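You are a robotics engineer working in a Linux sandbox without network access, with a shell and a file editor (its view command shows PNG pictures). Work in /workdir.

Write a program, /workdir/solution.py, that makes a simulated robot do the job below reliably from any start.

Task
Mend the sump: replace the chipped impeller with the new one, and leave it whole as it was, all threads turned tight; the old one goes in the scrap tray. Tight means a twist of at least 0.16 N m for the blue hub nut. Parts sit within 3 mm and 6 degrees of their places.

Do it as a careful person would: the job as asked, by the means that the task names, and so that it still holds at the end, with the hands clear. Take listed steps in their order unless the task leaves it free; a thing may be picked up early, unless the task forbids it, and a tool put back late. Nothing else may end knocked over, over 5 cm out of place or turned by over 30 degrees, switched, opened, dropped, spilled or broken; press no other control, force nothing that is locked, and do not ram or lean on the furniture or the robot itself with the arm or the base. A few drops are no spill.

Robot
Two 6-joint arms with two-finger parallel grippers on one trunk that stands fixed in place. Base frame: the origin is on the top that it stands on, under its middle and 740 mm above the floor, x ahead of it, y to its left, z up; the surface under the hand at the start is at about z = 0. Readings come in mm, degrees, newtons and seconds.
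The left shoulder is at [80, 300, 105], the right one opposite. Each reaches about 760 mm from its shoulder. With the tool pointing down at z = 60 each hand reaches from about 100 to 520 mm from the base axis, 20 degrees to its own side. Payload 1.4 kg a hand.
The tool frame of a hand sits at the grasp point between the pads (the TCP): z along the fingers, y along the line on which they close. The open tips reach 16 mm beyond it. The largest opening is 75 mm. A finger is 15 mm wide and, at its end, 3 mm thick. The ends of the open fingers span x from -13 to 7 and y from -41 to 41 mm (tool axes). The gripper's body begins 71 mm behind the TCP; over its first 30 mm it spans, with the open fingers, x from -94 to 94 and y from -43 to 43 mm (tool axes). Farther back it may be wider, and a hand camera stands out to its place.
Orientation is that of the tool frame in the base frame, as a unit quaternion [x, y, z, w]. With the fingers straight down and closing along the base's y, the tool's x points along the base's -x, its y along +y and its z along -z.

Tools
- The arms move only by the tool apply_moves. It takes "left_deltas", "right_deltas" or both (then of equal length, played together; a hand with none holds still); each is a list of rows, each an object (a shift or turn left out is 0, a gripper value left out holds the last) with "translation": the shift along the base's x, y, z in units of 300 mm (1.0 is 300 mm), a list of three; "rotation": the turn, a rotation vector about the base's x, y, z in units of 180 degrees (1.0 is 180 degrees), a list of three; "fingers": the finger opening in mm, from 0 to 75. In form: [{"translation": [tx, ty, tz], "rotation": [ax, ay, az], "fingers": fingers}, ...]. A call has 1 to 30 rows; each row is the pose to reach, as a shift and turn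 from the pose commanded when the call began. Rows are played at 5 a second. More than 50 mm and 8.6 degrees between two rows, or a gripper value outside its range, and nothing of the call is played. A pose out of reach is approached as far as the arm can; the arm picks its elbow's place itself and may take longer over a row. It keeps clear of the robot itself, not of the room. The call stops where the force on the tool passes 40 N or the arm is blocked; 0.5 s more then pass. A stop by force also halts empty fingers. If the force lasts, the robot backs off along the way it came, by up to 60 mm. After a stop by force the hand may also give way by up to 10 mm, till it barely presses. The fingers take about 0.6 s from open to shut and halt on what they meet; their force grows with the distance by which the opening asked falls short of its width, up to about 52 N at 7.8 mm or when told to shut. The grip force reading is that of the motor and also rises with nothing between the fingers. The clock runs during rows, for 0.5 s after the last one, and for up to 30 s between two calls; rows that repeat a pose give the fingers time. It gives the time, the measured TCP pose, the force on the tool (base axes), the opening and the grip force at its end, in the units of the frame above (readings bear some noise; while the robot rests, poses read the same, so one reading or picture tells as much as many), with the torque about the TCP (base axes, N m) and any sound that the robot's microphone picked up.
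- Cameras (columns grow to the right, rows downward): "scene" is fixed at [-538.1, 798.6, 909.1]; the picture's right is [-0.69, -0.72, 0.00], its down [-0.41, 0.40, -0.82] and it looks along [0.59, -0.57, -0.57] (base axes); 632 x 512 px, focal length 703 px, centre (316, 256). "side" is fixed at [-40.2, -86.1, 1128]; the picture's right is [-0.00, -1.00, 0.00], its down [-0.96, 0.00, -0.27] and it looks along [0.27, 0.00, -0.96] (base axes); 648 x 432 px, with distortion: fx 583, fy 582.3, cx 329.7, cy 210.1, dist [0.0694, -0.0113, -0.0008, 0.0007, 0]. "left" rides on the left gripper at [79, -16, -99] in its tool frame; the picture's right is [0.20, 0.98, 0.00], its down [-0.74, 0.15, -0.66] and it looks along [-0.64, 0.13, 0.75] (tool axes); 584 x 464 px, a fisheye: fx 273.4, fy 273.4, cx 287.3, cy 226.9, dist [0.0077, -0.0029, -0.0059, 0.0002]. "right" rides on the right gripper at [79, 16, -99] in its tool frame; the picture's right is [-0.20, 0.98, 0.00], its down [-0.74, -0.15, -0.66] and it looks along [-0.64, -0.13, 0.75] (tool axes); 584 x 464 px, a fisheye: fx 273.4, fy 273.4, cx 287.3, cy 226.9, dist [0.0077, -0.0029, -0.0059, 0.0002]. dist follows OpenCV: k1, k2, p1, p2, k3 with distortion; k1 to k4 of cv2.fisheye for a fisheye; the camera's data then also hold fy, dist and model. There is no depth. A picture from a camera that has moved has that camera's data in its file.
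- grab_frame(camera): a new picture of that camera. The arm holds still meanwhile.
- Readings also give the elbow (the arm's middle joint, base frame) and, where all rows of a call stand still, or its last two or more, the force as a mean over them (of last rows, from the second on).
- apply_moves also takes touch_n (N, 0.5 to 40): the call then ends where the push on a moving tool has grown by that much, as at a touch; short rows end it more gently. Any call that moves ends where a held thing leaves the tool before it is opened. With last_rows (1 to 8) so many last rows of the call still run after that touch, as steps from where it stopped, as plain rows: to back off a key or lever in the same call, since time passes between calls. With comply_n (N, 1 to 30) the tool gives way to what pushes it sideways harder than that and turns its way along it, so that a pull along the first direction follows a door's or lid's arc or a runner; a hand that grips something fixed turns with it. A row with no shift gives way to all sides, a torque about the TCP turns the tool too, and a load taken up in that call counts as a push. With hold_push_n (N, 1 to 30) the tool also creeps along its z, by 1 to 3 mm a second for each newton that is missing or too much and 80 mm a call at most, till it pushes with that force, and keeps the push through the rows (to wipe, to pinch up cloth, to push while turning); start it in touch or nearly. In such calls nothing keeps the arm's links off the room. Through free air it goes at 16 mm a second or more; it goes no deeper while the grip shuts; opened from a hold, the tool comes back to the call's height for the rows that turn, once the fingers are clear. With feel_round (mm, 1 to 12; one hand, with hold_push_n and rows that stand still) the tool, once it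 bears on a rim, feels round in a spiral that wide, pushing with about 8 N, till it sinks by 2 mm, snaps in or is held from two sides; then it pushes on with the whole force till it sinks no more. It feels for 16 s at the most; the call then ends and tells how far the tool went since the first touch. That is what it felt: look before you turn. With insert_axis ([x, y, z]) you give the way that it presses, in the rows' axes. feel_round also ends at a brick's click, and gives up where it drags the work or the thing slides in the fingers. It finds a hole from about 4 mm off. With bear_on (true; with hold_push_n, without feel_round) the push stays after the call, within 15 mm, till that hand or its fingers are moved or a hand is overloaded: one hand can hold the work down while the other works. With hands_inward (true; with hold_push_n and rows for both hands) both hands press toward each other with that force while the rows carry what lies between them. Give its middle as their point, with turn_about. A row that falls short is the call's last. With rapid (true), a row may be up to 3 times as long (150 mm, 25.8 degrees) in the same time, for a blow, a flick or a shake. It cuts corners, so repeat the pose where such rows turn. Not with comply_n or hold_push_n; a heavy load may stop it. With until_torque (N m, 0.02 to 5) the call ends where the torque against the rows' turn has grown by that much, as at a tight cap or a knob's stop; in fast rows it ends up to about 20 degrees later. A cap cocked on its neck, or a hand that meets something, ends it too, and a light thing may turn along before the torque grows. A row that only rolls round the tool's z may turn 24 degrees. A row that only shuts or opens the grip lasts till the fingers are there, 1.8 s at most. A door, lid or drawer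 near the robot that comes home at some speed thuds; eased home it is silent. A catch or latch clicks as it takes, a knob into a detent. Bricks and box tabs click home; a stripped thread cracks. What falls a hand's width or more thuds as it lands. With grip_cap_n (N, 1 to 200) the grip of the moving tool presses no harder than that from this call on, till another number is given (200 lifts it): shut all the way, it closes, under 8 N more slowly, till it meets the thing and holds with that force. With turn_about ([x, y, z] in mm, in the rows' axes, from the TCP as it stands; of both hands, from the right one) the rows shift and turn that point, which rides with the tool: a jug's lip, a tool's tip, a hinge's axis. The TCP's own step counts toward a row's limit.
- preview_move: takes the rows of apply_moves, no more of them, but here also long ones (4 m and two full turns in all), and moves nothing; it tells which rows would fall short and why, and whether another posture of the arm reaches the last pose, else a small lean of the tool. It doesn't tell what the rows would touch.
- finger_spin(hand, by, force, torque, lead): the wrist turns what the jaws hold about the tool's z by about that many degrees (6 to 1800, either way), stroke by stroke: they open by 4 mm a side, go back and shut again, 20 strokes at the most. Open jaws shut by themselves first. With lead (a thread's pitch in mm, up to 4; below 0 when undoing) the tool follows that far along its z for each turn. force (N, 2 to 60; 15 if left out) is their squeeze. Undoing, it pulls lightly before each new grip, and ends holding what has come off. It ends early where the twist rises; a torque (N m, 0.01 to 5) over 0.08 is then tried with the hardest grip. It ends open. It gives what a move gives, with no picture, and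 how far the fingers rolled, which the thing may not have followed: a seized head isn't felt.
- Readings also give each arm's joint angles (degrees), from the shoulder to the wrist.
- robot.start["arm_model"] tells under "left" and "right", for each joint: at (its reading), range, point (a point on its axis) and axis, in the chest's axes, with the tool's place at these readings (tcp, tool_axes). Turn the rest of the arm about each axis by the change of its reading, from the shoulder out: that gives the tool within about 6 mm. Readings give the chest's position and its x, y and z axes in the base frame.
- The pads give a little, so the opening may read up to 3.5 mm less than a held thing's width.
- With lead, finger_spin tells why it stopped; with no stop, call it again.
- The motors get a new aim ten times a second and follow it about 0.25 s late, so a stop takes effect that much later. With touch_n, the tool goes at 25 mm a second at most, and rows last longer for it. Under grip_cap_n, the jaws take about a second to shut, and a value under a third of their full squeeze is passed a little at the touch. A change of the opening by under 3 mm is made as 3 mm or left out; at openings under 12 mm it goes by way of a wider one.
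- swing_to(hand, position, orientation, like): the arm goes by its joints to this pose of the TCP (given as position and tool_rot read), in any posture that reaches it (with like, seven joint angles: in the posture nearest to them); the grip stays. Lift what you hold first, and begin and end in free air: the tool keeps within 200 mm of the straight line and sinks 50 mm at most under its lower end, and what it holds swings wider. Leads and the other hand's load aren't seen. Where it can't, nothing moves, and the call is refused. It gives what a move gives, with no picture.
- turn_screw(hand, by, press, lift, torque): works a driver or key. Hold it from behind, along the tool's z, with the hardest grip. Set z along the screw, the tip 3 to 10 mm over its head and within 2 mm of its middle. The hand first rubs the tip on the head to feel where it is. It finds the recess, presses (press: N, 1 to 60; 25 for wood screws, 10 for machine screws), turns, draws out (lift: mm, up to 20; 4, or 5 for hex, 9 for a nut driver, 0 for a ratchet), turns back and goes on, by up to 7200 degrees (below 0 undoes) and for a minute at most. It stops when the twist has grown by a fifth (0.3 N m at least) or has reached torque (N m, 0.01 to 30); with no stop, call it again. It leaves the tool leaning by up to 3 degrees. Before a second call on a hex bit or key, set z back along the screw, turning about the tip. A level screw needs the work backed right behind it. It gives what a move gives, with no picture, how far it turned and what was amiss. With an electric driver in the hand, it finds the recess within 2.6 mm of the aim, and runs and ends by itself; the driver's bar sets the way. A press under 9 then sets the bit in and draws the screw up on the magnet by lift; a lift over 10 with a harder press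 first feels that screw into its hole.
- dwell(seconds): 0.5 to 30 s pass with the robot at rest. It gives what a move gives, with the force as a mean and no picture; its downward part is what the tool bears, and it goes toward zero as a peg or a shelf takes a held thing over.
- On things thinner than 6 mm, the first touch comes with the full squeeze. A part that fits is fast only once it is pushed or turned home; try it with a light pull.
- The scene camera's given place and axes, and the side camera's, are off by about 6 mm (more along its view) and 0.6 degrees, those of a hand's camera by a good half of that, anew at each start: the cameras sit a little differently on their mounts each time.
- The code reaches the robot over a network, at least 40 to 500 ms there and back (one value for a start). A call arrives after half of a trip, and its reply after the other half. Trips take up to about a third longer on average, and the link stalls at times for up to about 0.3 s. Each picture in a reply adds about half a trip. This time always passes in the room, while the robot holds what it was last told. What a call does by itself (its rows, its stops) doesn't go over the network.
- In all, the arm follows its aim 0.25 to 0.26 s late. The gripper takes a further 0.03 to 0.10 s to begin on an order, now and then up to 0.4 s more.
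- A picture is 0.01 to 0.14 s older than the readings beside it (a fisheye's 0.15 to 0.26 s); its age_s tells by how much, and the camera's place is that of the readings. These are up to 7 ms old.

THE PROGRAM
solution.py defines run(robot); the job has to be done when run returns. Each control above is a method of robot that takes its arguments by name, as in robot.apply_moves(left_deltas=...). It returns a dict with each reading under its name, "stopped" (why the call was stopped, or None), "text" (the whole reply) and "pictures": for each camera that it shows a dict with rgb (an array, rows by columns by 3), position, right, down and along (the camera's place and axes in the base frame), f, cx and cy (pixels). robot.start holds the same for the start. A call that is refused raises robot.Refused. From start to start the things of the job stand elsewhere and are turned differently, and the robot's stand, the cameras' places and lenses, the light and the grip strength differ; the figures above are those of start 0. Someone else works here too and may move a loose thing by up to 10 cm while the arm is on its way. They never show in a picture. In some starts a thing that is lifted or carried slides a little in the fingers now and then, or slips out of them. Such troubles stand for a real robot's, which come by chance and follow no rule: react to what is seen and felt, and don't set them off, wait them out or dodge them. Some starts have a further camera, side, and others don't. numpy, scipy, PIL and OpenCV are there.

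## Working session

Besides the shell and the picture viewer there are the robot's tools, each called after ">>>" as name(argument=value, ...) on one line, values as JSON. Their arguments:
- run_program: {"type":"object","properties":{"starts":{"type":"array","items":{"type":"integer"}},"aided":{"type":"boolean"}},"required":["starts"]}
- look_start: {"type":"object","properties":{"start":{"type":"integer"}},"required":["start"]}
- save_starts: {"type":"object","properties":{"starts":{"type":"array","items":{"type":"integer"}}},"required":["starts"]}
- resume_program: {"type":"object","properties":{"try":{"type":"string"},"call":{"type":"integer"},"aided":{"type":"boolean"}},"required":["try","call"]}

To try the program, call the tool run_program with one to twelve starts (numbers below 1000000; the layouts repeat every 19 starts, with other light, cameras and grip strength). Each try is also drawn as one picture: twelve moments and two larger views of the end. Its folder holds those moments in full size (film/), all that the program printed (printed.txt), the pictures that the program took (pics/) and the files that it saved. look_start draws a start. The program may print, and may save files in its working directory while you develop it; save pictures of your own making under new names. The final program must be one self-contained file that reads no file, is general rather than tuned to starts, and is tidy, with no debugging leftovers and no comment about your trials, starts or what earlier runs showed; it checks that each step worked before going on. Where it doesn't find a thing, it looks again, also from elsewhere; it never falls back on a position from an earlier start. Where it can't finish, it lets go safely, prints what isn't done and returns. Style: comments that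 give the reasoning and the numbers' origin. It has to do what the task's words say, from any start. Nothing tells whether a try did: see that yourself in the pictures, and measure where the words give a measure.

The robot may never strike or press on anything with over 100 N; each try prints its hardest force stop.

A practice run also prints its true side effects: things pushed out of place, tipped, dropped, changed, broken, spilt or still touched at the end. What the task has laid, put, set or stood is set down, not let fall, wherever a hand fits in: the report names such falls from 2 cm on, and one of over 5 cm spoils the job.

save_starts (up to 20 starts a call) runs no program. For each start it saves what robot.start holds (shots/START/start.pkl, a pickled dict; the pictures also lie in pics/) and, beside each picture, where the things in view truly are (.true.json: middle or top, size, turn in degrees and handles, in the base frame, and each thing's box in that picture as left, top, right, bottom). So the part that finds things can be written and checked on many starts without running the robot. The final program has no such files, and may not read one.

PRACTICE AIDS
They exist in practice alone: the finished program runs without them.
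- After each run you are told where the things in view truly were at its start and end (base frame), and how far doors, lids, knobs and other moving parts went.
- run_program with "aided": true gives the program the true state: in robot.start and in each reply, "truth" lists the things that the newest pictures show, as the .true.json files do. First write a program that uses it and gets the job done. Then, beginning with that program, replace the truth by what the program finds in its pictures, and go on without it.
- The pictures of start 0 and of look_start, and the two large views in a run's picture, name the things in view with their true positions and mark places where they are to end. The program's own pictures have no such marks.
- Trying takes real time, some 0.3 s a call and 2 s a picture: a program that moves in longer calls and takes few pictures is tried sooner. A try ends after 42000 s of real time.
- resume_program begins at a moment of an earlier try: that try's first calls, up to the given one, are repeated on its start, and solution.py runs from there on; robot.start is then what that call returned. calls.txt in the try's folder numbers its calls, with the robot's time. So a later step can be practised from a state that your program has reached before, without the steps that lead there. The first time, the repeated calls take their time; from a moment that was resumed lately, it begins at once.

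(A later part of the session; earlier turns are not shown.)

```bash
cd /workdir/src; cat p1_geometry.py p2_vision.py p3_shapes.py
```

```text
"""Mend the sump: swap the chipped impeller for the new one and close the sump again.

The nut, the spray arm and the filter screen come off in turn and are set down on bare table, the
impellers are swapped, and the three parts go back.

The arms' readings are some millimetres and degrees off, while the parts fit within a millimetre.
The sump, though, is bolted down square to the robot and its shape is known, so it serves as the
calibration target: every picture that shows it tells where that hand truly is. Hence all places
are given in the sump's frame: the base's axes, with the origin on the table under the sump's post.
Lengths are in mm, angles in degrees, forces in N, and poses are 4 x 4 matrices.
"""
import contextlib
import functools
import heapq
import itertools
from collections import namedtuple

import cv2
import numpy as np
from scipy.ndimage import minimum_filter1d
from scipy.spatial.transform import Rotation


class GiveUp(Exception):
    """The job cannot be finished; the text says why."""


class Mishap(Exception):
    """A step went wrong in a way that another try may mend."""


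# ---------------------------------------------------------------------------------------------
# Geometry
# ---------------------------------------------------------------------------------------------

def spin(x=0.0, y=0.0, z=0.0):
    """The rotation matrix of a rotation vector."""
    return cv2.Rodrigues(np.radians([x, y, z]))[0]


def frame(place=(0, 0, 0), axes=np.eye(3)):
    pose = np.eye(4)
    pose[:3, :3], pose[:3, 3] = axes, place
    return pose


def inverse(pose):
    return frame(-pose[:3, 3] @ pose[:3, :3], pose[:3, :3].T)


def placed(pose, points):
    return points @ pose[:3, :3].T + pose[:3, 3]


def raised(pose, height):
    return frame((0, 0, height)) @ pose


def step(old, new):
    """The shift and the rotation vector, as six numbers, that lead from one pose to another."""
    turn = Rotation.from_matrix(new[:3, :3] @ old[:3, :3].T).as_rotvec()
    return np.r_[new[:3, 3] - old[:3, 3], np.degrees(turn)]


def stepped(pose, by, pivot=None):
    """The pose after such a step; it turns about the pivot, else about its own origin."""
    pivot = pose[:3, 3] if pivot is None else pivot
    turn = spin(*by[3:])
    return frame(pivot + by[:3] - turn @ pivot, turn) @ pose


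def wrapped(angle):
    return (angle + 180) % 360 - 180


def yaw_of(pose):
    """The turn about the vertical, read off the y axis, which a hand's tilt leaves level."""
    return np.degrees(np.arctan2(-pose[0, 1], pose[1, 1]))


def slant_of(pose):
    """How far a part's axis is from upright."""
    return np.degrees(np.arccos(np.clip(pose[2, 2], -1, 1)))


def upright(place, yaw=0.0):
    return frame(place, spin(z=yaw))


def turned(pose, angle):
    """The pose after a turn about its own z axis."""
    return pose @ upright((0, 0, 0), angle)


def pointing(place, yaw, tilt=0.0):
    """A tool pose with the fingers down, tilted about their closing line away from the camera."""
    return frame(place, spin(z=yaw) @ spin(y=180 - tilt))


def heading(angles):
    """Level unit vectors."""
    angles = np.radians(angles)
    return np.stack([np.cos(angles), np.sin(angles), 0 * angles], -1)


def bearing_of(vector):
    return np.degrees(np.arctan2(vector[1], vector[0]))


def lattice(*ranges):
    return np.stack(np.meshgrid(*ranges, indexing='ij'), -1).reshape(-1, len(ranges))


class Chain:
    """The kinematics of one arm in the base frame, from the model that the robot gives."""

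    MOVING = [0, 1, 3, 4, 5, 6]  # the third of the seven joints is a dummy

    def __init__(self, start, name):
        model = start['arm_model'][name]
        chest = frame(start['chest position'], np.array(start['chest axes']).T)
        self.home = np.array(model['at'])[self.MOVING]
        self.limits = np.array(model['range'])[self.MOVING]
        self.points = placed(chest, np.array(model['point'])[self.MOVING])
        self.axes = np.array(model['axis'])[self.MOVING] @ chest[:3, :3].T
        self.axes /= np.linalg.norm(self.axes, axis=1, keepdims=True)
        u, _, v = np.linalg.svd(np.array(model['tool_axes']).T)
        self.tool = chest @ frame(model['tcp'], u @ v)

    def forward(self, joints):
        """The tool's pose, and its step for each degree of each joint."""
        turn, shift, axes, points = np.eye(3), np.zeros(3), [], []
        for axis, point, angle in zip(self.axes, self.points, joints - self.home):
            axes.append(turn @ axis)
            points.append(turn @ point + shift)
            turn = turn @ spin(*(axis * angle))
            shift = points[-1] - turn @ point
        pose = frame(shift, turn) @ self.tool
        sweep = np.radians(np.cross(axes, pose[:3, 3] - np.array(points)))
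        return pose, np.hstack([sweep, axes]).T

    def backward(self, pose):
        """The joint angles for a pose with the elbow up, or None if there are none."""
        bearing = bearing_of(pose[:3, 3] - self.points[0])
        joints = self.home.copy()
        joints[0] = bearing * self.axes[0, 2]
        joints[5] = wrapped(yaw_of(pose) - bearing) * np.sign(self.axes[5, 2])
        scale = np.repeat([1, 4], 3)  # a degree counts as much as 4 mm
        for _ in range(25):
            here, slope = self.forward(joints)
            error, slope = step(here, pose) * scale, slope * scale[:, None]
            if np.abs(error).max() < 0.02:
                return joints
            change = np.linalg.solve(slope.T @ slope + 0.01 * np.eye(6), slope.T @ error)
            joints = joints + change * min(1, 25 / np.abs(change).max())
        return None


# ---------------------------------------------------------------------------------------------
# Seeing: known shapes are laid over the edges in a hand camera's picture
# ---------------------------------------------------------------------------------------------
# A shape is a function that takes the eye's place in the thing's own frame and gives its layers,
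# from the top down. A layer is (edges, solids). Each row of edges holds a point, its tangent, its
# outward direction and the mix of red, green and blue that rises outward across it. Solids are
# convex clouds of points, which hide the layers under them.

DARK = np.array([1, 1, 1]) / 3  # the tones of things, by what sets them off from their ground
BRIGHT = -DARK
BLUE = np.array([1, 0, -1])
BROWN = -BLUE
WHITE = np.array([0, 0, -1])  # white and light grey differ most from wood in their blue
SLATE = np.array([1, 0, 0])  # dark grey differs most from wood in its red
RED = np.array([0, 1, 0])  # and red in its green
NO_EDGES = np.zeros((0, 12))


def line(start, end, outward, tone, count):
    start, end = np.array(start, float), np.array(end, float)
    points = start + (end - start) * (np.arange(count)[:, None] + 0.5) / count
    rest = np.r_[(end - start) / np.linalg.norm(end - start), outward, tone]
    return np.hstack([points, np.tile(rest, (count, 1))])


def arc(radius, z, tone, count, centre=(0, 0), first=0, last=360):
    angles = first + (last - first) * (np.arange(count) + 0.5) / count
    return np.hstack([heading(angles) * radius + [*centre, z], heading(angles + 90),
                      heading(angles), np.tile(tone, (count, 1))])


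def drum(radius, low, high, tone, count, eye, centre=(0, 0)):
    """The outline of an upright cylinder: the far half of its top, the near half of its foot."""
    near = bearing_of(eye[:2] - centre)
    half = np.degrees(np.arccos(radius / max(np.hypot(*(eye[:2] - centre)), radius)))
    edges = [arc(radius, high, tone, count // 2, centre, near + half, near + 360 - half),
             arc(radius, low, tone, count // 2, centre, near - half, near + half)]
    for side in heading(np.array([near - half, near + half])):
        edges.append(line(side * radius + [*centre, low], side * radius + [*centre, high],
                          side, tone, 1 + int(count * (high - low) / (9 * radius))))
    return np.vstack(edges)


def tube(radius, z, thickness, side, count, eye):
    """The outer (side 1) or inner (side -1) outline of a dark, level O-ring."""
    edges = arc(radius, z, DARK, count)
    outward = np.cross(edges[:, 3:6], eye - edges[:, :3])
    edges[:, 6:9] = side * outward / np.linalg.norm(outward, axis=1, keepdims=True)
    edges[:, :3] += thickness / 2 * edges[:, 6:9]
    return edges


def rings(*sizes, centre=(0, 0)):
    """A round solid from (radius, height) pairs."""
    return np.vstack([heading(np.arange(0, 360, 15)) * r + [*centre, z] for r, z in sizes])


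def sample(image, pixels):
    pixels = np.float32(pixels)
    return cv2.remap(image, pixels[..., 0], pixels[..., 1], cv2.INTER_LINEAR,
                     borderMode=cv2.BORDER_REPLICATE)


class View:
    """A picture from a hand's fisheye camera. Points are given in the camera's own frame."""

    def __init__(self, picture):
        self.image = cv2.GaussianBlur(np.float32(picture['rgb']), (0, 0), 0.7)
        self.focal = np.array([picture['f'], picture.get('fy', picture['f'])])
        self.middle = np.array([picture['cx'], picture['cy']])
        self.bend = np.r_[picture['dist'][3::-1], 1]
        # The lens's image circle ends a little beyond the picture's sides; outside it is black.
        rows, columns = np.indices(self.image.shape[:2])
        outside = np.hypot(columns - self.middle[0], rows - self.middle[1]) > 0.49 * columns.shape[1]
        self.blind = np.uint8(outside)
        self.blind[:4] = self.blind[-4:] = 1

    def compare_with(self, wood):
        """Gives each pixel's warmth, tint and light, as logarithms, against the table's wood.

        The cameras' colour casts differ, so colours mean something only beside the wood's. Its
        own warmth drifts by 0.1 with the light's sheen, so that is taken from the wood nearby.
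        """
        red, green, blue = np.moveaxis(np.log((self.image + 4) / np.float32(wood)), -1, 0)
        warmth, tint, light = (cv2.GaussianBlur(shade, (0, 0), 1) for shade in (
            red - blue, green - (red + blue) / 2, (red + green + blue) / 3))
        plain = (self.mask == 0) & (np.abs(tint) < 0.08) & (light > -0.7)
        drift = 0
        for _ in range(3):
            wooden = np.float32(plain & (warmth - drift > -0.07) & (warmth - drift < 0.2))
            total, share = (cv2.blur(cv2.blur(layer, (99, 99)), (99, 99))
                            for layer in (wooden * warmth, wooden))
            drift = total / (share + 0.01)
        self.shades = np.dstack([warmth - drift, tint, light])

    def pixels(self, points):
        off_axis = np.hypot(points[..., 0], points[..., 1]) + 1e-9
        angle = np.arctan2(off_axis, points[..., 2])
        reach = angle * np.polyval(self.bend, np.minimum(angle ** 2, 2)) / off_axis
        return points[..., :2] * reach[..., None] * self.focal + self.middle

    def covered(self, mask, solids, pose):
        """The mask with these solids drawn in, and a seam of 3 pixels for blur and error."""
        mask = mask.copy()
        for solid in solids:
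            hull = cv2.convexHull(np.int32(np.round(self.pixels(placed(pose, solid)))))
            cv2.fillConvexPoly(mask, hull, 1)
            cv2.polylines(mask, [hull], True, 1, 6)
        return mask

    def outline(self, shape, pose, mask):
        """The edges of a shape that are in sight: their points, pixels, normals and tones."""
        shown = []
        for edges, solids in shape(inverse(pose)[:3, 3]):
            if len(edges):
                pixels = self.pixels(placed(pose, edges[:, :3]))
                shown.append(edges[sample(mask, pixels[None])[0] == 0])
            mask = self.covered(mask, solids, pose)
        edges = np.vstack(shown)
        points = placed(pose, edges[:, :3])
        pixels = self.pixels(points)
        along, outward = (self.pixels(points + 0.2 * edges[:, k:k + 3] @ pose[:3, :3].T) - pixels
                          for k in (3, 6))
        normals = along[:, ::-1] * [1, -1]
        normals *= (np.sign((normals * outward).sum(1)) / (np.hypot(*along.T) + 1e-9))[:, None]
        return points, pixels, normals, edges[:, 9:]

    def edge_offsets(self, pixels, normals, tones, window):
        """How far along its normal each edge truly lies, and its contrast over one pixel."""
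        offsets = np.arange(-window - 1, window + 1.1, 0.5)
        track = pixels[:, None] + offsets[:, None] * normals[:, None]
        aside = normals[:, None, ::-1] * [1, -1]
        colours = sum(sample(self.image, track + k * aside) for k in (-1, 0, 1)) / 3
        profile = (colours * tones[:, None]).sum(2)
        rise = profile[:, 2:] - profile[:, :-2]
        before, peak, after = rise[:, :-2], rise[:, 1:-1], rise[:, 2:]
        contrast = peak / (colours[:, 2:-2].mean(2) + 8) * ((peak > before) & (peak >= after))
        # Among clear edges the nearest one wins, not the strongest.
        merit = np.minimum(contrast, 0.2) * np.exp(-0.5 * (offsets[2:-2] / window) ** 2)
        best = np.arange(len(merit)), merit.argmax(1)
        curve = np.minimum((before - 2 * peak + after)[best], -1e-6)
        return offsets[2:-2][best[1]] + 0.25 * (before - after)[best] / curve, contrast[best]


class Match:
    """Finds a thing's pose in a view. The eye (camera pose) and the thing share any one frame."""

    def __init__(self, view, eye, shape, pose, mask):
        self.view, self.eye, self.shape, self.pose, self.mask = view, eye, shape, pose, mask
        self.share, self.count, self.weight = 0.0, 0, np.zeros((6, 6))

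    @property
    def good(self):
        return self.share > 0.65 and self.count >= 20

    def outline(self):
        points, *rest = self.view.outline(self.shape, inverse(self.eye) @ self.pose, self.mask)
        return placed(self.eye, points), *rest

    def seek(self, steps, pivot, span):
        """Takes that one of the steps after which the edges, span pixels wide, show best."""
        points, _, normals, tones = self.outline()
        if len(points) < 8:
            return self
        thinned = slice(None, None, 1 + len(points) // 150)
        points, normals, tones = points[thinned], normals[thinned], tones[thinned]
        steps = np.pad(steps, ((0, 0), (0, 6 - steps.shape[1])))[:, None]
        tried = points + steps[..., :3] + np.cross(np.radians(steps[..., 3:]), points - pivot)
        pixels = self.view.pixels(placed(inverse(self.eye), tried))
        inner, outer = (sample(self.view.image, pixels + k * span * normals) for k in (-1, 1))
        contrast = ((outer - inner) * tones).sum(2) / ((outer + inner).mean(2) / 2 + 8)
        merit = (np.clip(contrast, -0.3, 0.5) * (sample(self.mask, pixels) == 0)).sum(1)
        self.pose = stepped(self.pose, steps[merit.argmax(), 0], pivot)
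        return self

    def fit(self, spread, pivot, windows=(5, 3, 2, 2)):
        """Pulls the outline onto the edges, within ever narrower windows of pixels.

        spread tells how far each of a step's six numbers may be off beforehand. Afterwards count
        edge points, that share of those in sight, lie within a pixel of an edge, and weight is
        the inverse covariance that the picture alone gives for a step about the pivot.
        """
        first, total, prior = self.pose, np.zeros(6), np.diag(1.0 / np.square(spread))
        for window in windows:
            points, pixels, normals, tones = self.outline()
            if len(points) < 8:
                self.share, self.count = 0.0, 0
                break
            offsets, contrast = self.view.edge_offsets(pixels, normals, tones, window)
            clear = contrast > 0.035
            nudged = self.view.pixels(placed(inverse(self.eye), points + 0.1 * np.eye(3)[:, None]))
            slope = ((nudged - pixels) * normals).sum(2).T / 0.1
            slope = np.hstack([slope, np.radians(np.cross(points - pivot - total[:3], slope))])
            change = np.zeros(6)
            for tolerance in np.array([0.6, 0.35, 0.25, 0.25]) * window:
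                # An edge is good to a quarter of a pixel, but neighbours err alike: all the
                # points together count as no more than 40.
                trust = clear / (1 + ((offsets - slope @ change) / tolerance) ** 2) ** 2
                trust *= min(1, 40 / max(clear.sum(), 1)) / 0.25 ** 2
                self.weight = slope.T @ (slope * trust[:, None])
                change = np.linalg.solve(self.weight + prior,
                                         slope.T @ (trust * offsets) - prior @ total)
            total += change
            self.pose = stepped(first, total, pivot)
            agrees = clear & (np.abs(offsets - slope @ change) < 1)
            self.share, self.count = agrees.mean(), agrees.sum()
        return self


# ---------------------------------------------------------------------------------------------
# The things of the job and the hand, as measured in close pictures
# ---------------------------------------------------------------------------------------------

def nut_shape(eye):
    return [(drum(17.1, 0, 16.1, BLUE, 48, eye), [rings((17, 0), (17, 17), (14, 20))])]


BLADE = [(24, 15.3), (61, 18.5), (142, 10.1)]  # along the spray arm, and its half width there
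BLADE_Z = 1.7, 12.7
NOZZLES = np.array([[40.5, 5], [66.5, -6], [92.6, 5]])


def spray_arm_shape(eye):
    edges, solids = [], []
    for end in (-1, 1):
        for (x0, y0), (x1, y1) in zip(BLADE, BLADE[1:]):
            for side in (-1, 1):
                z = BLADE_Z[0] if side * eye[1] > y0 else BLADE_Z[1]
                edges.append(line((end * x0, side * y0, z), (end * x1, side * y1, z),
                                  (0, side, 0), SLATE, (x1 - x0) // 6))
            solids.append(np.array([[end * x, side * y, z] for x, y in ((x0 - 6, y0), (x1 + 8, y1))
                                    for side in (-1, 1) for z in BLADE_Z], float))
        edges.append(line((end * 150, -5, BLADE_Z[1]), (end * 150, 5, BLADE_Z[1]),
                          (end, 0, 0), SLATE, 4))
        # The nozzles' bores show against any ground, but only from near and from above.
        edges += [arc(1.15, 16.3, DARK, 8, nozzle) for nozzle in end * NOZZLES
                  if eye[2] < 200 and np.hypot(*(eye[:2] - nozzle)) < 0.6 * eye[2]]
    far = bearing_of(eye) + 180  # the far wall of the hub's hole lies in shade
    hole = arc(11.7, 18.8, DARK, 10, first=far - 70, last=far + 70)
    return [(hole, [rings((21, 0), (21, 20))]), (np.vstack(edges), solids)]


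def screen_shape(eye):
    return [(arc(11.6, 21.5, DARK, 16), [rings((19, 3), (19, 22))]),
            (arc(82, 2.8, WHITE, 90), [rings((82, 0), (82, 2.8))])]


def impeller_shape(tone):
    def shape(eye):
        return [(arc(7.9, 20, tone, 16), [rings((8, 2), (8, 21))]),
                (drum(24.2, 0, 0.8, tone, 48, eye), [rings((24, 0), (24, 10))])]
    return shape


def tray_shape(eye):
    edges = []
    for out, reach, half in ((1, 0, 0), 60, 38), ((0, 1, 0), 50, 48):
        for out in np.array(out), -np.array(out):
            # Of a wall that is seen from outside the foot shows, of the others the top.
            middle = (reach - 1.5) * out if eye @ out > reach else reach * out + (0, 0, 23.5)
            along = half * np.cross(out, (0, 0, 1))
            edges.append(line(middle - along, middle + along, out, RED, 16))
    return [(np.vstack(edges), [lattice([-60, 60], [-50, 50], [0, 25])])]


class Part:
    """A loose part. Its frame lies in the middle of its underside."""

    def __init__(self, name, shape, colour, seat, hub, grip_height, radius, core=(0, 0)):
        self.name, self.shape, self.colour, self.seat = name, shape, colour, seat
        self.hub = hub  # its width between the pads
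        self.grip_height = grip_height  # of the pads' middle over its underside
        # Its footprint is all within the radius of a core with these half sides.
        self.radius, self.core = radius, np.array(core)
        self.round, self.reach = not any(core), radius + max(core)
        self.wide = self.reach > 50  # only then do its slant and turn show well
        self.solids = [solid for _, solids in shape(np.array([0, 1, 300])) for solid in solids]
        self.spine = lattice(np.linspace(-core[0], core[0], 1 + core[0] // 6), [0], [0])
        rim = rings((radius, 0), (radius * 2 / 3, 0), (radius / 3, 0))
        self.underside = np.vstack([point + rim[::1 if self.round else 6] for point in self.spine])
        self.pose = seat  # where it was last seen
        self.state = 'seated'  # or 'held', 'loose', 'scrapped', 'lost'

    @property
    def aboard(self):
        """Whether it lies on or in the sump, in its seat or not."""
        return self.state in ('seated', 'loose') and on_sump(self.pose)

    def distance(self, points, pose):
        """How far points are from its footprint when it has this pose."""
        beyond = np.maximum(np.abs(placed(inverse(pose), points)[..., :2]) - self.core, 0)
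        return np.linalg.norm(beyond, axis=-1) - self.radius

    def grip(self, tilt):
        """Its pose in the frame of a tool that holds it by the hub, with this tilt."""
        return frame(PADS) @ inverse(pointing((0, 0, self.grip_height), 0, tilt))


RIM_RADIUS, RIM_TOP = 88.6, 77  # the tub's black rim
POST_RADIUS, POST_TOP = 11, 115  # the post that carries the screen and the spray arm
STUD_RADIUS, STUD_TOP = 6, 127  # the nut's stud on top of it
SHAFT, SHAFT_TOP = (0, -46), 59  # the impeller's shaft


def on_sump(pose):
    return pose[2, 3] > 30 and np.hypot(*pose[:2, 3]) < RIM_RADIUS


def post_solids(foot):
    return [rings((POST_RADIUS, min(foot, POST_TOP)), (POST_RADIUS, POST_TOP)),
            rings((STUD_RADIUS, POST_TOP), (STUD_RADIUS, STUD_TOP))]


def sump_layers(eye, closed):
    """The bolted-down sump: its post, the rim with the screen in it or not, the blue plate."""
    rim = [tube(85.8, 74, 5.7, 1, 90, eye),
           arc(82, 74.8, BRIGHT, 90) if closed else tube(85.8, 74, 5.7, -1, 90, eye)]
    plate = []
    for out, along in zip(heading(np.arange(0, 360, 90)), heading(np.arange(90, 450, 90))):
        middle = 100 * out + (0, 0, 0.7 if eye @ out > 100 else 3.5)
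        plate.append(line(middle - 96 * along, middle + 96 * along, out, BLUE, 30))
        plate.append(drum(4.3, 3.5, 7.2, BRIGHT, 8, eye, 87.4 * (out + along)[:2]))
    return [(NO_EDGES, post_solids(72 if closed else 45)),
            (np.vstack(rim), [rings((90, 76), (89, 58), (75, 20))]), (np.vstack(plate), [])]


PADS = np.array([0, 0, 9.0])  # the middle of the stretch of the pads that meets a hub


def finger_edges(opening):
    """Straight stretches of the fingers' outline: back, outer side (two) and tip."""
    stretches = [((-45.3, 2.0, -30), (-9.8, -0.2, 9), (0, -1, 0), 14),
                 ((6.4, 7.6, -12), (6.4, 3.5, 11), (0, 1, 0), 8),
                 ((6.3, 24.2, -52), (6.7, 13.1, -26), (0, 1, 0), 8),
                 ((6.3, 0.7, 14.6), (7.0, 2.3, 13.9), (1, 0, 1), 2)]
    pad = np.array([0, opening / 2, 0])
    return np.vstack([line((start + pad) * side, (end + pad) * side, outward * side, DARK, count)
                      for side in np.array([[1, 1, 1], [1, -1, 1]])
                      for start, end, outward, count in stretches])


def hand_solids(opening):
    """The fingers, each in three pieces, and the part of the gripper's body that is in sight."""
    slices = [(14.5, -8, 3), (-12, -29, 8), (-26, -42, 13), (-52, -62, 25), (-71, -62, 25)]
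    solids = [np.array([[x, side * (opening / 2 + y), z] for z, back, thick in pair
                        for x, y in ((back, 0), (back, 3), (6.5, thick), (6.5, 0))])
              for side in (-1, 1) for pair in zip(slices, slices[1:])]
    return solids + [lattice([-94, -40, 12], np.linspace(-50, 50, 5), [-62, -140])]


def hand_points(opening):
    """Points all over the fingers, the face of the gripper's body and the camera."""
    share = np.linspace(0, 1, 5)[:, None, None]
    fingers = [(share * piece[:4] + (1 - share) * piece[4:]).reshape(-1, 3)
               for piece in hand_solids(opening)[:-1]]
    middles = [(points + np.roll(points, 1, 0)) / 2 for points in fingers]
    return np.vstack(fingers + middles + [lattice(np.linspace(-94, 100, 12), [-43, 0, 43], [-71])])


def camera_mount(name):
    """Where a hand's camera is meant to sit, in the tool's frame (from the robot's data)."""
    side = 1 if name == 'left' else -1
    u, _, v = np.linalg.svd([[0.203 * side, -0.7385, -0.643],
                             [0.979, 0.1535 * side, 0.133 * side],
                             [0, -0.6567, 0.754]])
    return frame((79.1, -16.2 * side, -99), u @ v)
```

```bash
cd /workdir/src; cat p4_bench.py p6_plan.py
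```

```text
# ---------------------------------------------------------------------------------------------
# The bench: where things are, and where there is room
# ---------------------------------------------------------------------------------------------

CELL = 3
MAP_X, MAP_Y = np.arange(-420, 391, CELL), np.arange(-600, 601, CELL)
MAP = lattice(MAP_X, MAP_Y, [0.0]).reshape(len(MAP_X), len(MAP_Y), 3)
CLUTTER_TOP = 45  # the other jobs' things that lie about are lower than this


def cells(points):
    """The map's rows and columns under these points."""
    return tuple(np.clip(np.int32(np.round((points[..., k] - axis[0]) / CELL)), 0, len(axis) - 1)
                 for k, axis in enumerate((MAP_X, MAP_Y)))


def spread_out(view, mask, height):
    """The pixels that show the map's cells at some height, and which cells are in good sight."""
    points = MAP + (0, 0, height)
    pixels = view.pixels(placed(inverse(view.eye), points))
    rays = view.eye[:3, 3] - points
    steep = rays[..., 2] > 0.4 * np.linalg.norm(rays, axis=-1)
    return pixels, steep & (sample(mask, pixels) == 0)


def wood_in(views):
    """The table's colour: the median of all that lies about the sump, which is mostly bare."""
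    about = (np.abs(MAP - (-60, 0, 0)) < (170, 280, 1)).all(-1) & (np.abs(MAP).max(-1) > 120)
    spreads = [(view.image, *spread_out(view, view.mask, 0)) for view in views]
    return np.median(np.vstack([sample(image, pixels)[seen & about]
                                for image, pixels, seen in spreads]), 0) + 4


def colour_map(view, mask, height):
    """For each colour the map's cells that show it; under 'any' all that are in sight."""
    pixels, seen = spread_out(view, mask, height)
    warmth, tint, light = np.moveaxis(sample(view.shades, pixels), -1, 0)
    # White has a warmth of -0.22, the greys -0.4, the nut's blue -2 and brown +0.45.
    grey = seen & (warmth < -0.11) & (warmth > -1.1) & (np.abs(tint) < 0.15)
    return {'any': seen,
            'wood': seen & (warmth > -0.11) & (warmth < 0.2) & (np.abs(tint) < 0.1) & (light > -0.8),
            'white': grey & (light > -0.9),
            'slate': grey & (light < -0.3),
            'blue': seen & (warmth < -1.3),
            'brown': seen & (warmth > 0.25) & (tint > -0.2) & (light < -0.3),
            'red': seen & (warmth > 0.3) & (tint < -0.35)}


def likely_poses(part, maps, allowed):
    """The three poses in which the part's footprint has most of its colour, and wood around."""
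    coloured, wooden, seen = (np.float32(np.sum([colours[key] for colours in maps], 0))
                              for key in (part.colour, 'wood', 'any'))
    layers = coloured / np.maximum(seen, 1), np.minimum(wooden, 1), np.minimum(seen, 1)
    reach = int((part.reach + 24) / CELL)
    span = np.arange(-reach, reach + 1) * CELL
    patch = lattice(span, span, [0]).reshape(len(span), len(span), 3)
    yaws = [0] if part.round else np.arange(0, 180, 5)

    def share(layer, zone):
        return cv2.filter2D(layer, -1, np.float32(zone / zone.sum()), borderType=0)

    merits = []
    for yaw in yaws:
        distance = part.distance(patch, upright((0, 0, 0), yaw))
        inside, border = distance < -2, (distance > 6) & (distance < 20)
        # What is out of sight counts half.
        merits.append(share(layers[0] + (1 - layers[2]) / 2, inside)
                      * share(layers[1] + (1 - layers[2]) / 2, border) * allowed)
    merit, turned = np.max(merits, 0), np.argmax(merits, 0)
    for _ in range(3):
        peak = np.unravel_index(merit.argmax(), merit.shape)
        if merit[peak] > 0.3:
            yield upright(MAP[peak], yaws[turned[peak]])
        merit[np.linalg.norm(MAP - MAP[peak], axis=-1) < 30] = 0


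class Bench:
    """The robot's newest readings, and all that is known of the things before it."""

    def __init__(self, robot):
        self.robot, self.reply = robot, robot.start
        # At these grip heights the fingertips, 5.5 mm further down, stay 4 mm or more over the
        # spray arm under the nut, the screen's disc and an impeller's vanes.
        self.nut = Part('hub nut', nut_shape, 'blue', upright((0, 0, 115)), 33, 12, 17)
        self.arm = Part('spray arm', spray_arm_shape, 'slate', upright((0, 0, 94), -90),
                        41.3, 11, 18, core=(132, 0))
        self.screen = Part('filter screen', screen_shape, 'white', upright((0, 0, 72)), 37, 14, 82)
        on_shaft = upright((*SHAFT, 47))
        self.old = Part('chipped impeller', impeller_shape(BROWN), 'brown', on_shaft, 14.8, 17, 24)
        self.new = Part('new impeller', impeller_shape(WHITE), 'white', on_shaft, 14.8, 17, 24)
        self.tray = Part('scrap tray', tray_shape, 'red', np.eye(4), 0, 0, 8, core=(52, 42))
        self.new.state = self.tray.state = 'lost'
        self.stack = [self.nut, self.arm, self.screen]
        self.parts = self.stack + [self.old, self.new, self.tray]
        self.bare = np.ones(MAP.shape[:2], bool)  # the cells with nothing unknown on them
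        self.clutter = np.full(MAP.shape[:2], 1e3)  # the distance to the nearest other cell
        self.far_edge = np.full(len(MAP_Y), 1e3)

    def call(self, control, **arguments):
        self.reply = getattr(self.robot, control)(**arguments)
        return self.reply

    def heard(self, sound):
        return any(row.startswith('heard') and sound in row
                   for row in self.reply['text'].splitlines())

    def shape(self, eye):
        """The sump as it stands now. Parts that have play only hide things."""
        hiding = [placed(part.pose, solid) for part in self.stack for solid in part.solids
                  if part.aboard and part.pose[2, 3] > RIM_TOP]
        return [(NO_EDGES, hiding)] + sump_layers(eye, closed=self.screen.aboard)

    def hidden(self, view, but=None):
        """The view's mask with the sump and the known parts drawn in, but for one of them."""
        solids = [solid for _, solids in sump_layers(view.eye[:3, 3], True) for solid in solids]
        solids += [placed(part.pose, solid) for part in self.parts for solid in part.solids
                   if part is not but and part.state in ('seated', 'loose')]
        return view.covered(view.mask, solids, inverse(view.eye))

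    def hidden_aboard(self, view, part, height):
        """The view's mask with all that stands over a part at this height on the sump."""
        solids = [] if part is self.nut else post_solids(height + 20)
        solids += [placed(other.pose, solid) for other in self.stack for solid in other.solids
                   if other.aboard and other.pose[2, 3] > height]
        return view.covered(view.mask, solids, inverse(view.eye))

    def inspect(self, part, view):
        """Fits a part that lies on or in the sump, near its last pose; None if it is not there."""
        pivot = part.pose[:3, 3]
        mask = self.hidden_aboard(view, part, pivot[2])
        slant = 2 if part.wide or slant_of(part.pose) > 3 else 0.3
        matches = []
        for turn in [0] if part.round else range(-90, 90, 6):  # the spray arm spins freely
            match = Match(view, view.eye, part.shape, turned(part.pose, turn), mask)
            match.seek(lattice([0], [0], np.arange(-4, 13), [0], [0],
                               [0] if part.round else np.arange(-3, 3.1, 0.5)), pivot, 2)
            matches.append(match.fit([1, 1, 3, slant, slant, 0.01 if part.round else 3], pivot))
        best = max(matches, key=lambda match: match.count)
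        return best.pose if best.share > 0.5 and best.count >= 15 else None

    def find_aboard(self, part, view):
        """Looks for a part that has fallen onto the sump and may lie askew; True if it is found."""
        floor = RIM_TOP if part is self.nut else part.seat[2, 3]
        if part.wide:  # it has slid down the post, or hangs on it
            middle, slants = np.array([0, 0, floor]), np.arange(-4, 5, 2)
            steps = lattice([0], [0], np.arange(0, 48, 2), slants, slants,
                            [0] if part.round else 2 * slants)
        else:
            middle, ways = np.r_[part.pose[:2, 3], floor], np.arange(-45, 46, 3)
            steps = lattice(ways, ways, np.arange(0, 54 if part is self.nut else 18, 6))
        mask, matches = self.hidden_aboard(view, part, floor), []
        for slant in lattice(*[np.arange(-32, 33, 8)] * 2):
            guess = frame(middle, spin(*slant) @ spin(z=yaw_of(part.pose)))
            match = Match(view, view.eye, part.shape, guess, mask).seek(steps, middle, 2.5)
            matches.append(match.fit([3, 3, 3, 4, 4, 0.01 if part.round else 4],
                                     match.pose[:3, 3], (7, 5, 3, 2, 2)))
        best = max(matches, key=lambda match: match.count * match.share)
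        if found := best.good and on_sump(best.pose):
            part.pose, part.state = best.pose, 'loose'
        return found

    def find(self, part, views, within=1e3):
        """Looks for a part on the table, that far around its last place; True if it is found."""
        masks = [self.hidden(view, part) for view in views]
        maps = [colour_map(view, mask, 8) for view, mask in zip(views, masks)]
        allowed = np.linalg.norm((MAP - part.pose[:3, 3])[..., :2], axis=-1) < within
        ways = np.arange(-15, 16, 3)
        turns = (0, 90) if part is self.tray else (0,)  # the tray is almost square
        spread = [5, 5, 2.5, 0.4, 0.4, 0.01 if part.round else 5]
        matches = []
        guesses = likely_poses(part, maps, allowed & (MAP[..., 0] < self.far_edge))
        for guess in itertools.chain([part.pose] * (part.state == 'loose'), guesses):
            for view, mask, colours in zip(views, masks, maps):
                for turn in turns if colours['any'][cells(guess[:3, 3])] or len(views) == 1 else []:
                    match = Match(view, view.eye, part.shape, turned(guess, turn), mask)
                    match.seek(lattice(ways, ways), guess[:3, 3], 3)
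                    matches.append(match.fit(spread, match.pose[:3, 3], (7, 5, 3, 2, 2)))
            if any(match.good for match in matches):
                best = max(matches, key=lambda match: match.count * match.share)
                # Looks tell a round part's turn not at all and the others' only by half turns.
                turn = wrapped(2 * (yaw_of(best.pose) - yaw_of(part.pose))) / 2
                yaw = yaw_of(part.pose) + (0 if part.round else turn)
                part.pose, part.state = upright(best.pose[:3, 3], yaw), 'loose'
                self.mark(part.distance(MAP, part.pose) < 12, True)  # it is no longer unknown
                return True
        return False

    def in_tray(self, view):
        """Whether a view shows the tray's floor red, with a third or more of a brown disc on it."""
        colours, floor = colour_map(view, view.mask, 12), self.tray.distance(MAP, self.tray.pose) < -7
        brown, red, seen = (colours[key][floor].sum() * CELL ** 2 for key in ('brown', 'red', 'any'))
        return brown > np.pi * self.old.radius ** 2 / 3 and brown + red > 0.6 * seen

    def chart(self, views):
        """Maps the bare table: whatever looked like wood from somewhere."""
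        bare = np.uint8(np.any([colour_map(view, view.mask, 0)['wood'] for view in views], 0))
        bare = cv2.morphologyEx(cv2.medianBlur(bare, 3), cv2.MORPH_OPEN, np.ones((5, 5)))
        _, patches, sizes, _ = cv2.connectedComponentsWithStats(bare)
        bare = (bare > 0) & (sizes[patches, cv2.CC_STAT_AREA] > 2000)  # not flecks in a print
        # Behind the last bare cell of each row stands a leaflet or the wall.
        self.far_edge = minimum_filter1d(np.maximum((bare * MAP[..., 0]).max(0), 110), 21)
        self.bare = bare & (np.abs(MAP[..., 1]) < 550)  # what lies on it must be wholly on the map
        self.mark(np.abs(MAP).max(-1) < 112, True)  # the sump is reckoned with by its shape

    def mark(self, zone, bare):
        self.bare[zone] = bare
        self.clutter = CELL * cv2.distanceTransform(np.uint8(self.bare), cv2.DIST_L2, 5)

    def is_free(self, part, pose, view):
        """Whether a new view shows the part's place bare. What lies there is put on the map."""
        colours = colour_map(view, self.hidden(view), 0)
        taken = cv2.erode(np.uint8(colours['any'] & ~colours['wood']), np.ones((3, 3))) > 0
        distance = part.distance(MAP, pose)
        if (taken & (distance < 0)).sum() < 4:
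            return True
        self.mark(taken & (distance < 50), False)
        return False

    def room(self, points, without=()):
        """How far each point is from the things on the bench (but for the table itself)."""
        x, y, z = np.moveaxis(points, -1, 0)
        out = np.hypot(x, y)
        rows, columns = cells(points)
        # Each thing is given by the distance from its footprint and by its height.
        things = [(self.clutter[rows, columns], CLUTTER_TOP),
                  (np.maximum(np.abs(x), np.abs(y)) - 100, 7),  # the plate with its bolts
                  (out - RIM_RADIUS, 46), (np.abs(out - 85) - 4, RIM_TOP),  # the tub
                  (np.hypot(x, y + SHAFT[1]) - 21, 68),  # the debris cup
                  (out - POST_RADIUS, POST_TOP), (out - STUD_RADIUS, STUD_TOP)]
        things += [(part.distance(points, part.pose), part.pose[2, 3] + 22) for part in self.parts
                   if part.state in ('seated', 'loose') and part not in without]
        # The leaflet leans back by 20 degrees.
        leaflet = (self.far_edge[columns] - x) * 0.94 + z * 0.34
        return np.min([np.maximum(aside, z - top) for aside, top in things] + [leaflet], 0)


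# ---------------------------------------------------------------------------------------------
# Planning: which hand takes a part how, and where the parts wait
# ---------------------------------------------------------------------------------------------

STROKE = 120  # the nut's turn between two grips: half of what the wrist can roll
TILTS = range(-9, 28, 3)  # beyond these the fingertips would scrape what lies under a hub
MARGIN = 5  # by so much a hand strays from its course
TRIES = 100  # a search ends when the robot has refused so many ways
Carry = namedtuple('Carry', 'hand grip goal')  # grip: the part's pose in the tool's frame


def about(pose, margin):
    """The poses that a hand may take as it goes down to a pose."""
    asides = margin * heading(np.arange(0, 360, 90))
    return [frame(aside) @ raised(pose, -margin) for aside in [np.zeros(3), *asides]]


class Planner:
    def __init__(self, bench, hands):
        self.bench, self.hands = bench, hands
        self.berths = {}  # where the parts of the stack are to wait

    def lift_from(self, part, pose):
        """How far a part has to rise straight before it may move sideways."""
        if not on_sump(pose):
            return max(30 - pose[2, 3], 0)
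        return max((STUD_TOP if part in self.bench.stack else RIM_TOP) + 6 - pose[2, 3], 0)

    def turns(self, hand, part, pose, grip):
        """The turns about a part's axis at which the hand can hold it so, each with its cost."""
        bench = self.bench
        # Whatever sits over a part is off while that part is handled.
        gone = bench.parts[:min(bench.parts.index(part), 3)]
        gone = [other for other in gone if other.state == 'seated'] + [part]
        gone += [bench.tray] if part is bench.old else []
        screwed = part is bench.nut and on_sump(pose) and pose[2, 3] > POST_TOP - 3
        points, lift = hand_points(part.hub + GAP), self.lift_from(part, pose)
        found = {}
        for turn in range(0, 360, 15 if part.round else 180):
            tool = turned(pose, turn) @ inverse(grip)
            roll = wrapped(yaw_of(tool) - hand.polar(tool[:3, 3])[0] - screwed * STROKE / 2)
            room = bench.room(placed(tool, points), gone).min() if abs(roll) < 110 else 0
            stroke = [turned(pose, turn - back) @ inverse(grip)
                      for back in (np.linspace(0, STROKE, 5) if screwed else [0])]
            if room > 2 and all(hand.joints_for(raised(tool, height)) is not None
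                                for height in (lift, 0) for tool in stroke):
                found[turn] = abs(roll) / 30 + max(10 - room, 0)
                # The camera sits along the tool's x; from beyond the post it cannot see the shaft.
                found[turn] += 8 * max(tool[1, 0], 0) * (part is bench.new and on_sump(pose))
        return found

    def offers(self, hand, goals):
        """The goals within a hand's range, dearer the farther they are from its best reach."""
        return [(cost + abs(out - 300) / 40, goal) for cost, goal in goals
                if 120 < (out := hand.polar(goal[:3, 3])[1]) < 540]

    def hover(self, part, grip):
        """The tool's pose from which a part is seen and then taken."""
        tool = part.pose @ inverse(grip)
        return raised(tool, 165 - tool[2, 3] if part.aboard else 65)

    def ways(self, part, goals, takes):
        """Ways to take a part to the goals as far as reach and room go, roughly the best first."""
        offers = [(cost + 0.6 * abs(tilt), goal, tilt, hand) for hand in self.hands
                  for cost, goal in self.offers(hand, goals) for tilt in TILTS]
        offers = (offer for offer in sorted(offers, key=lambda offer: offer[0])
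                  if takes(offer[3], offer[2]))
        found, count = [], itertools.count()
        for cost, goal, tilt, hand in itertools.islice(offers, 1000 if part.round else 10000):
            while found and found[0][0] < cost + 3:
                yield heapq.heappop(found)[2:]
            # The screen and the spray arm are to end turned as they were.
            strict = goal is part.seat and part.wide
            for last, put in self.turns(hand, part, goal, part.grip(tilt)).items():
                for first, take in takes(hand, tilt).items():
                    total = cost + take + put + strict * abs(wrapped(last - first)) / 3
                    heapq.heappush(found, (total, next(count), hand, tilt, first, goal, last))
        yield from (way[2:] for way in sorted(found))

    def carry(self, part, goals, margin=MARGIN):
        """The best way to take a part to one of the goals, given as (cost, pose); or None."""
        takes = functools.cache(lambda hand, tilt: self.turns(hand, part, part.pose, part.grip(tilt)))
        approaches, refused = {}, set()
        for hand, tilt, first, goal, last in self.ways(part, goals, takes):
            way = Carry(hand, turned(part.grip(tilt), -first), turned(goal, last - first))
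            take, put = (hand, tilt, first), (hand, tilt, id(goal), last)
            if take not in approaches:
                approaches[take] = hand.route(hand.pose, self.hover(part, way.grip))
                if not hand.allows(approaches[take], *about(part.pose @ inverse(way.grip), margin)):
                    del takes(hand, tilt)[first]
            if first in takes(hand, tilt) and put not in refused:
                if self.leads(part, part.pose, way, approaches[take], margin):
                    return way
                refused.add(put)
            if len(refused) == TRIES:
                break
        return None

    def leads(self, part, start, way, approach=(), margin=MARGIN):
        """Whether the hand, after its approach, gets from a part's pose start to the way's goal."""
        tops = [raised(pose, self.lift_from(part, pose)) @ inverse(way.grip)
                for pose in (start, way.goal)]
        route = way.hand.route(*tops, part, way.grip)
        return way.hand.allows(route and [*approach, *route],
                               *about(way.goal @ inverse(way.grip), margin))

    def drop_off(self, hand):
        """A place on the table for the part in a hand, just as it sits there."""
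        part = hand.held
        offers = sorted(self.offers(hand, self.places_for(part)), key=lambda offer: offer[0])
        ways = (Carry(hand, hand.in_hand, turned(place, turn)) for _, place in offers
                for turns in [self.turns(hand, part, place, hand.in_hand)]
                for turn in sorted(turns, key=turns.get)[:2])
        for way in itertools.islice(ways, TRIES):
            if self.leads(part, hand.held_pose, way):
                return way.goal
        raise GiveUp(f'there is no room on the table for the {part.name}')

    def places_for(self, part):
        """Poses on the bare table with their costs: roomy ones near the sump are best."""
        bench = self.bench
        table = MAP[::5, ::5].reshape(-1, 3)
        table = table[self.hands[0].from_robot(table) > 100]  # so far the hand sticks out
        room = np.min([bench.room(MAP, [other for other in bench.parts if other.aboard])]
                      + [other.distance(MAP, pose) for other, pose in self.berths.items()
                         if other is not part and other.aboard], 0)
        places = []
        for yaw in [0] if part.round else range(0, 180, 15):
            spines = table[:, None] + part.spine @ spin(z=yaw).T
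            spare = room[cells(spines)].min(1) - part.radius
            costs = np.maximum(30 - spare, 0) / 2 + np.linalg.norm(table, axis=1) / 60
            places += [(cost, upright(place, yaw))
                       for cost, place in zip(costs[spare > 6], table[spare > 6])]
        return places

    def find_berths(self):
        """Gives each part that is still on the post a place to wait, the big ones first."""
        bench = self.bench
        for order in (bench.arm, bench.screen, bench.nut), (bench.screen, bench.arm, bench.nut):
            self.berths = {}
            for part in order:
                if part.state == 'seated':
                    way = self.carry(part, self.places_for(part))
                    if way is None:
                        break
                    self.berths[part] = way.goal
            else:
                return
        raise GiveUp('there is no room on the table for the parts')
```

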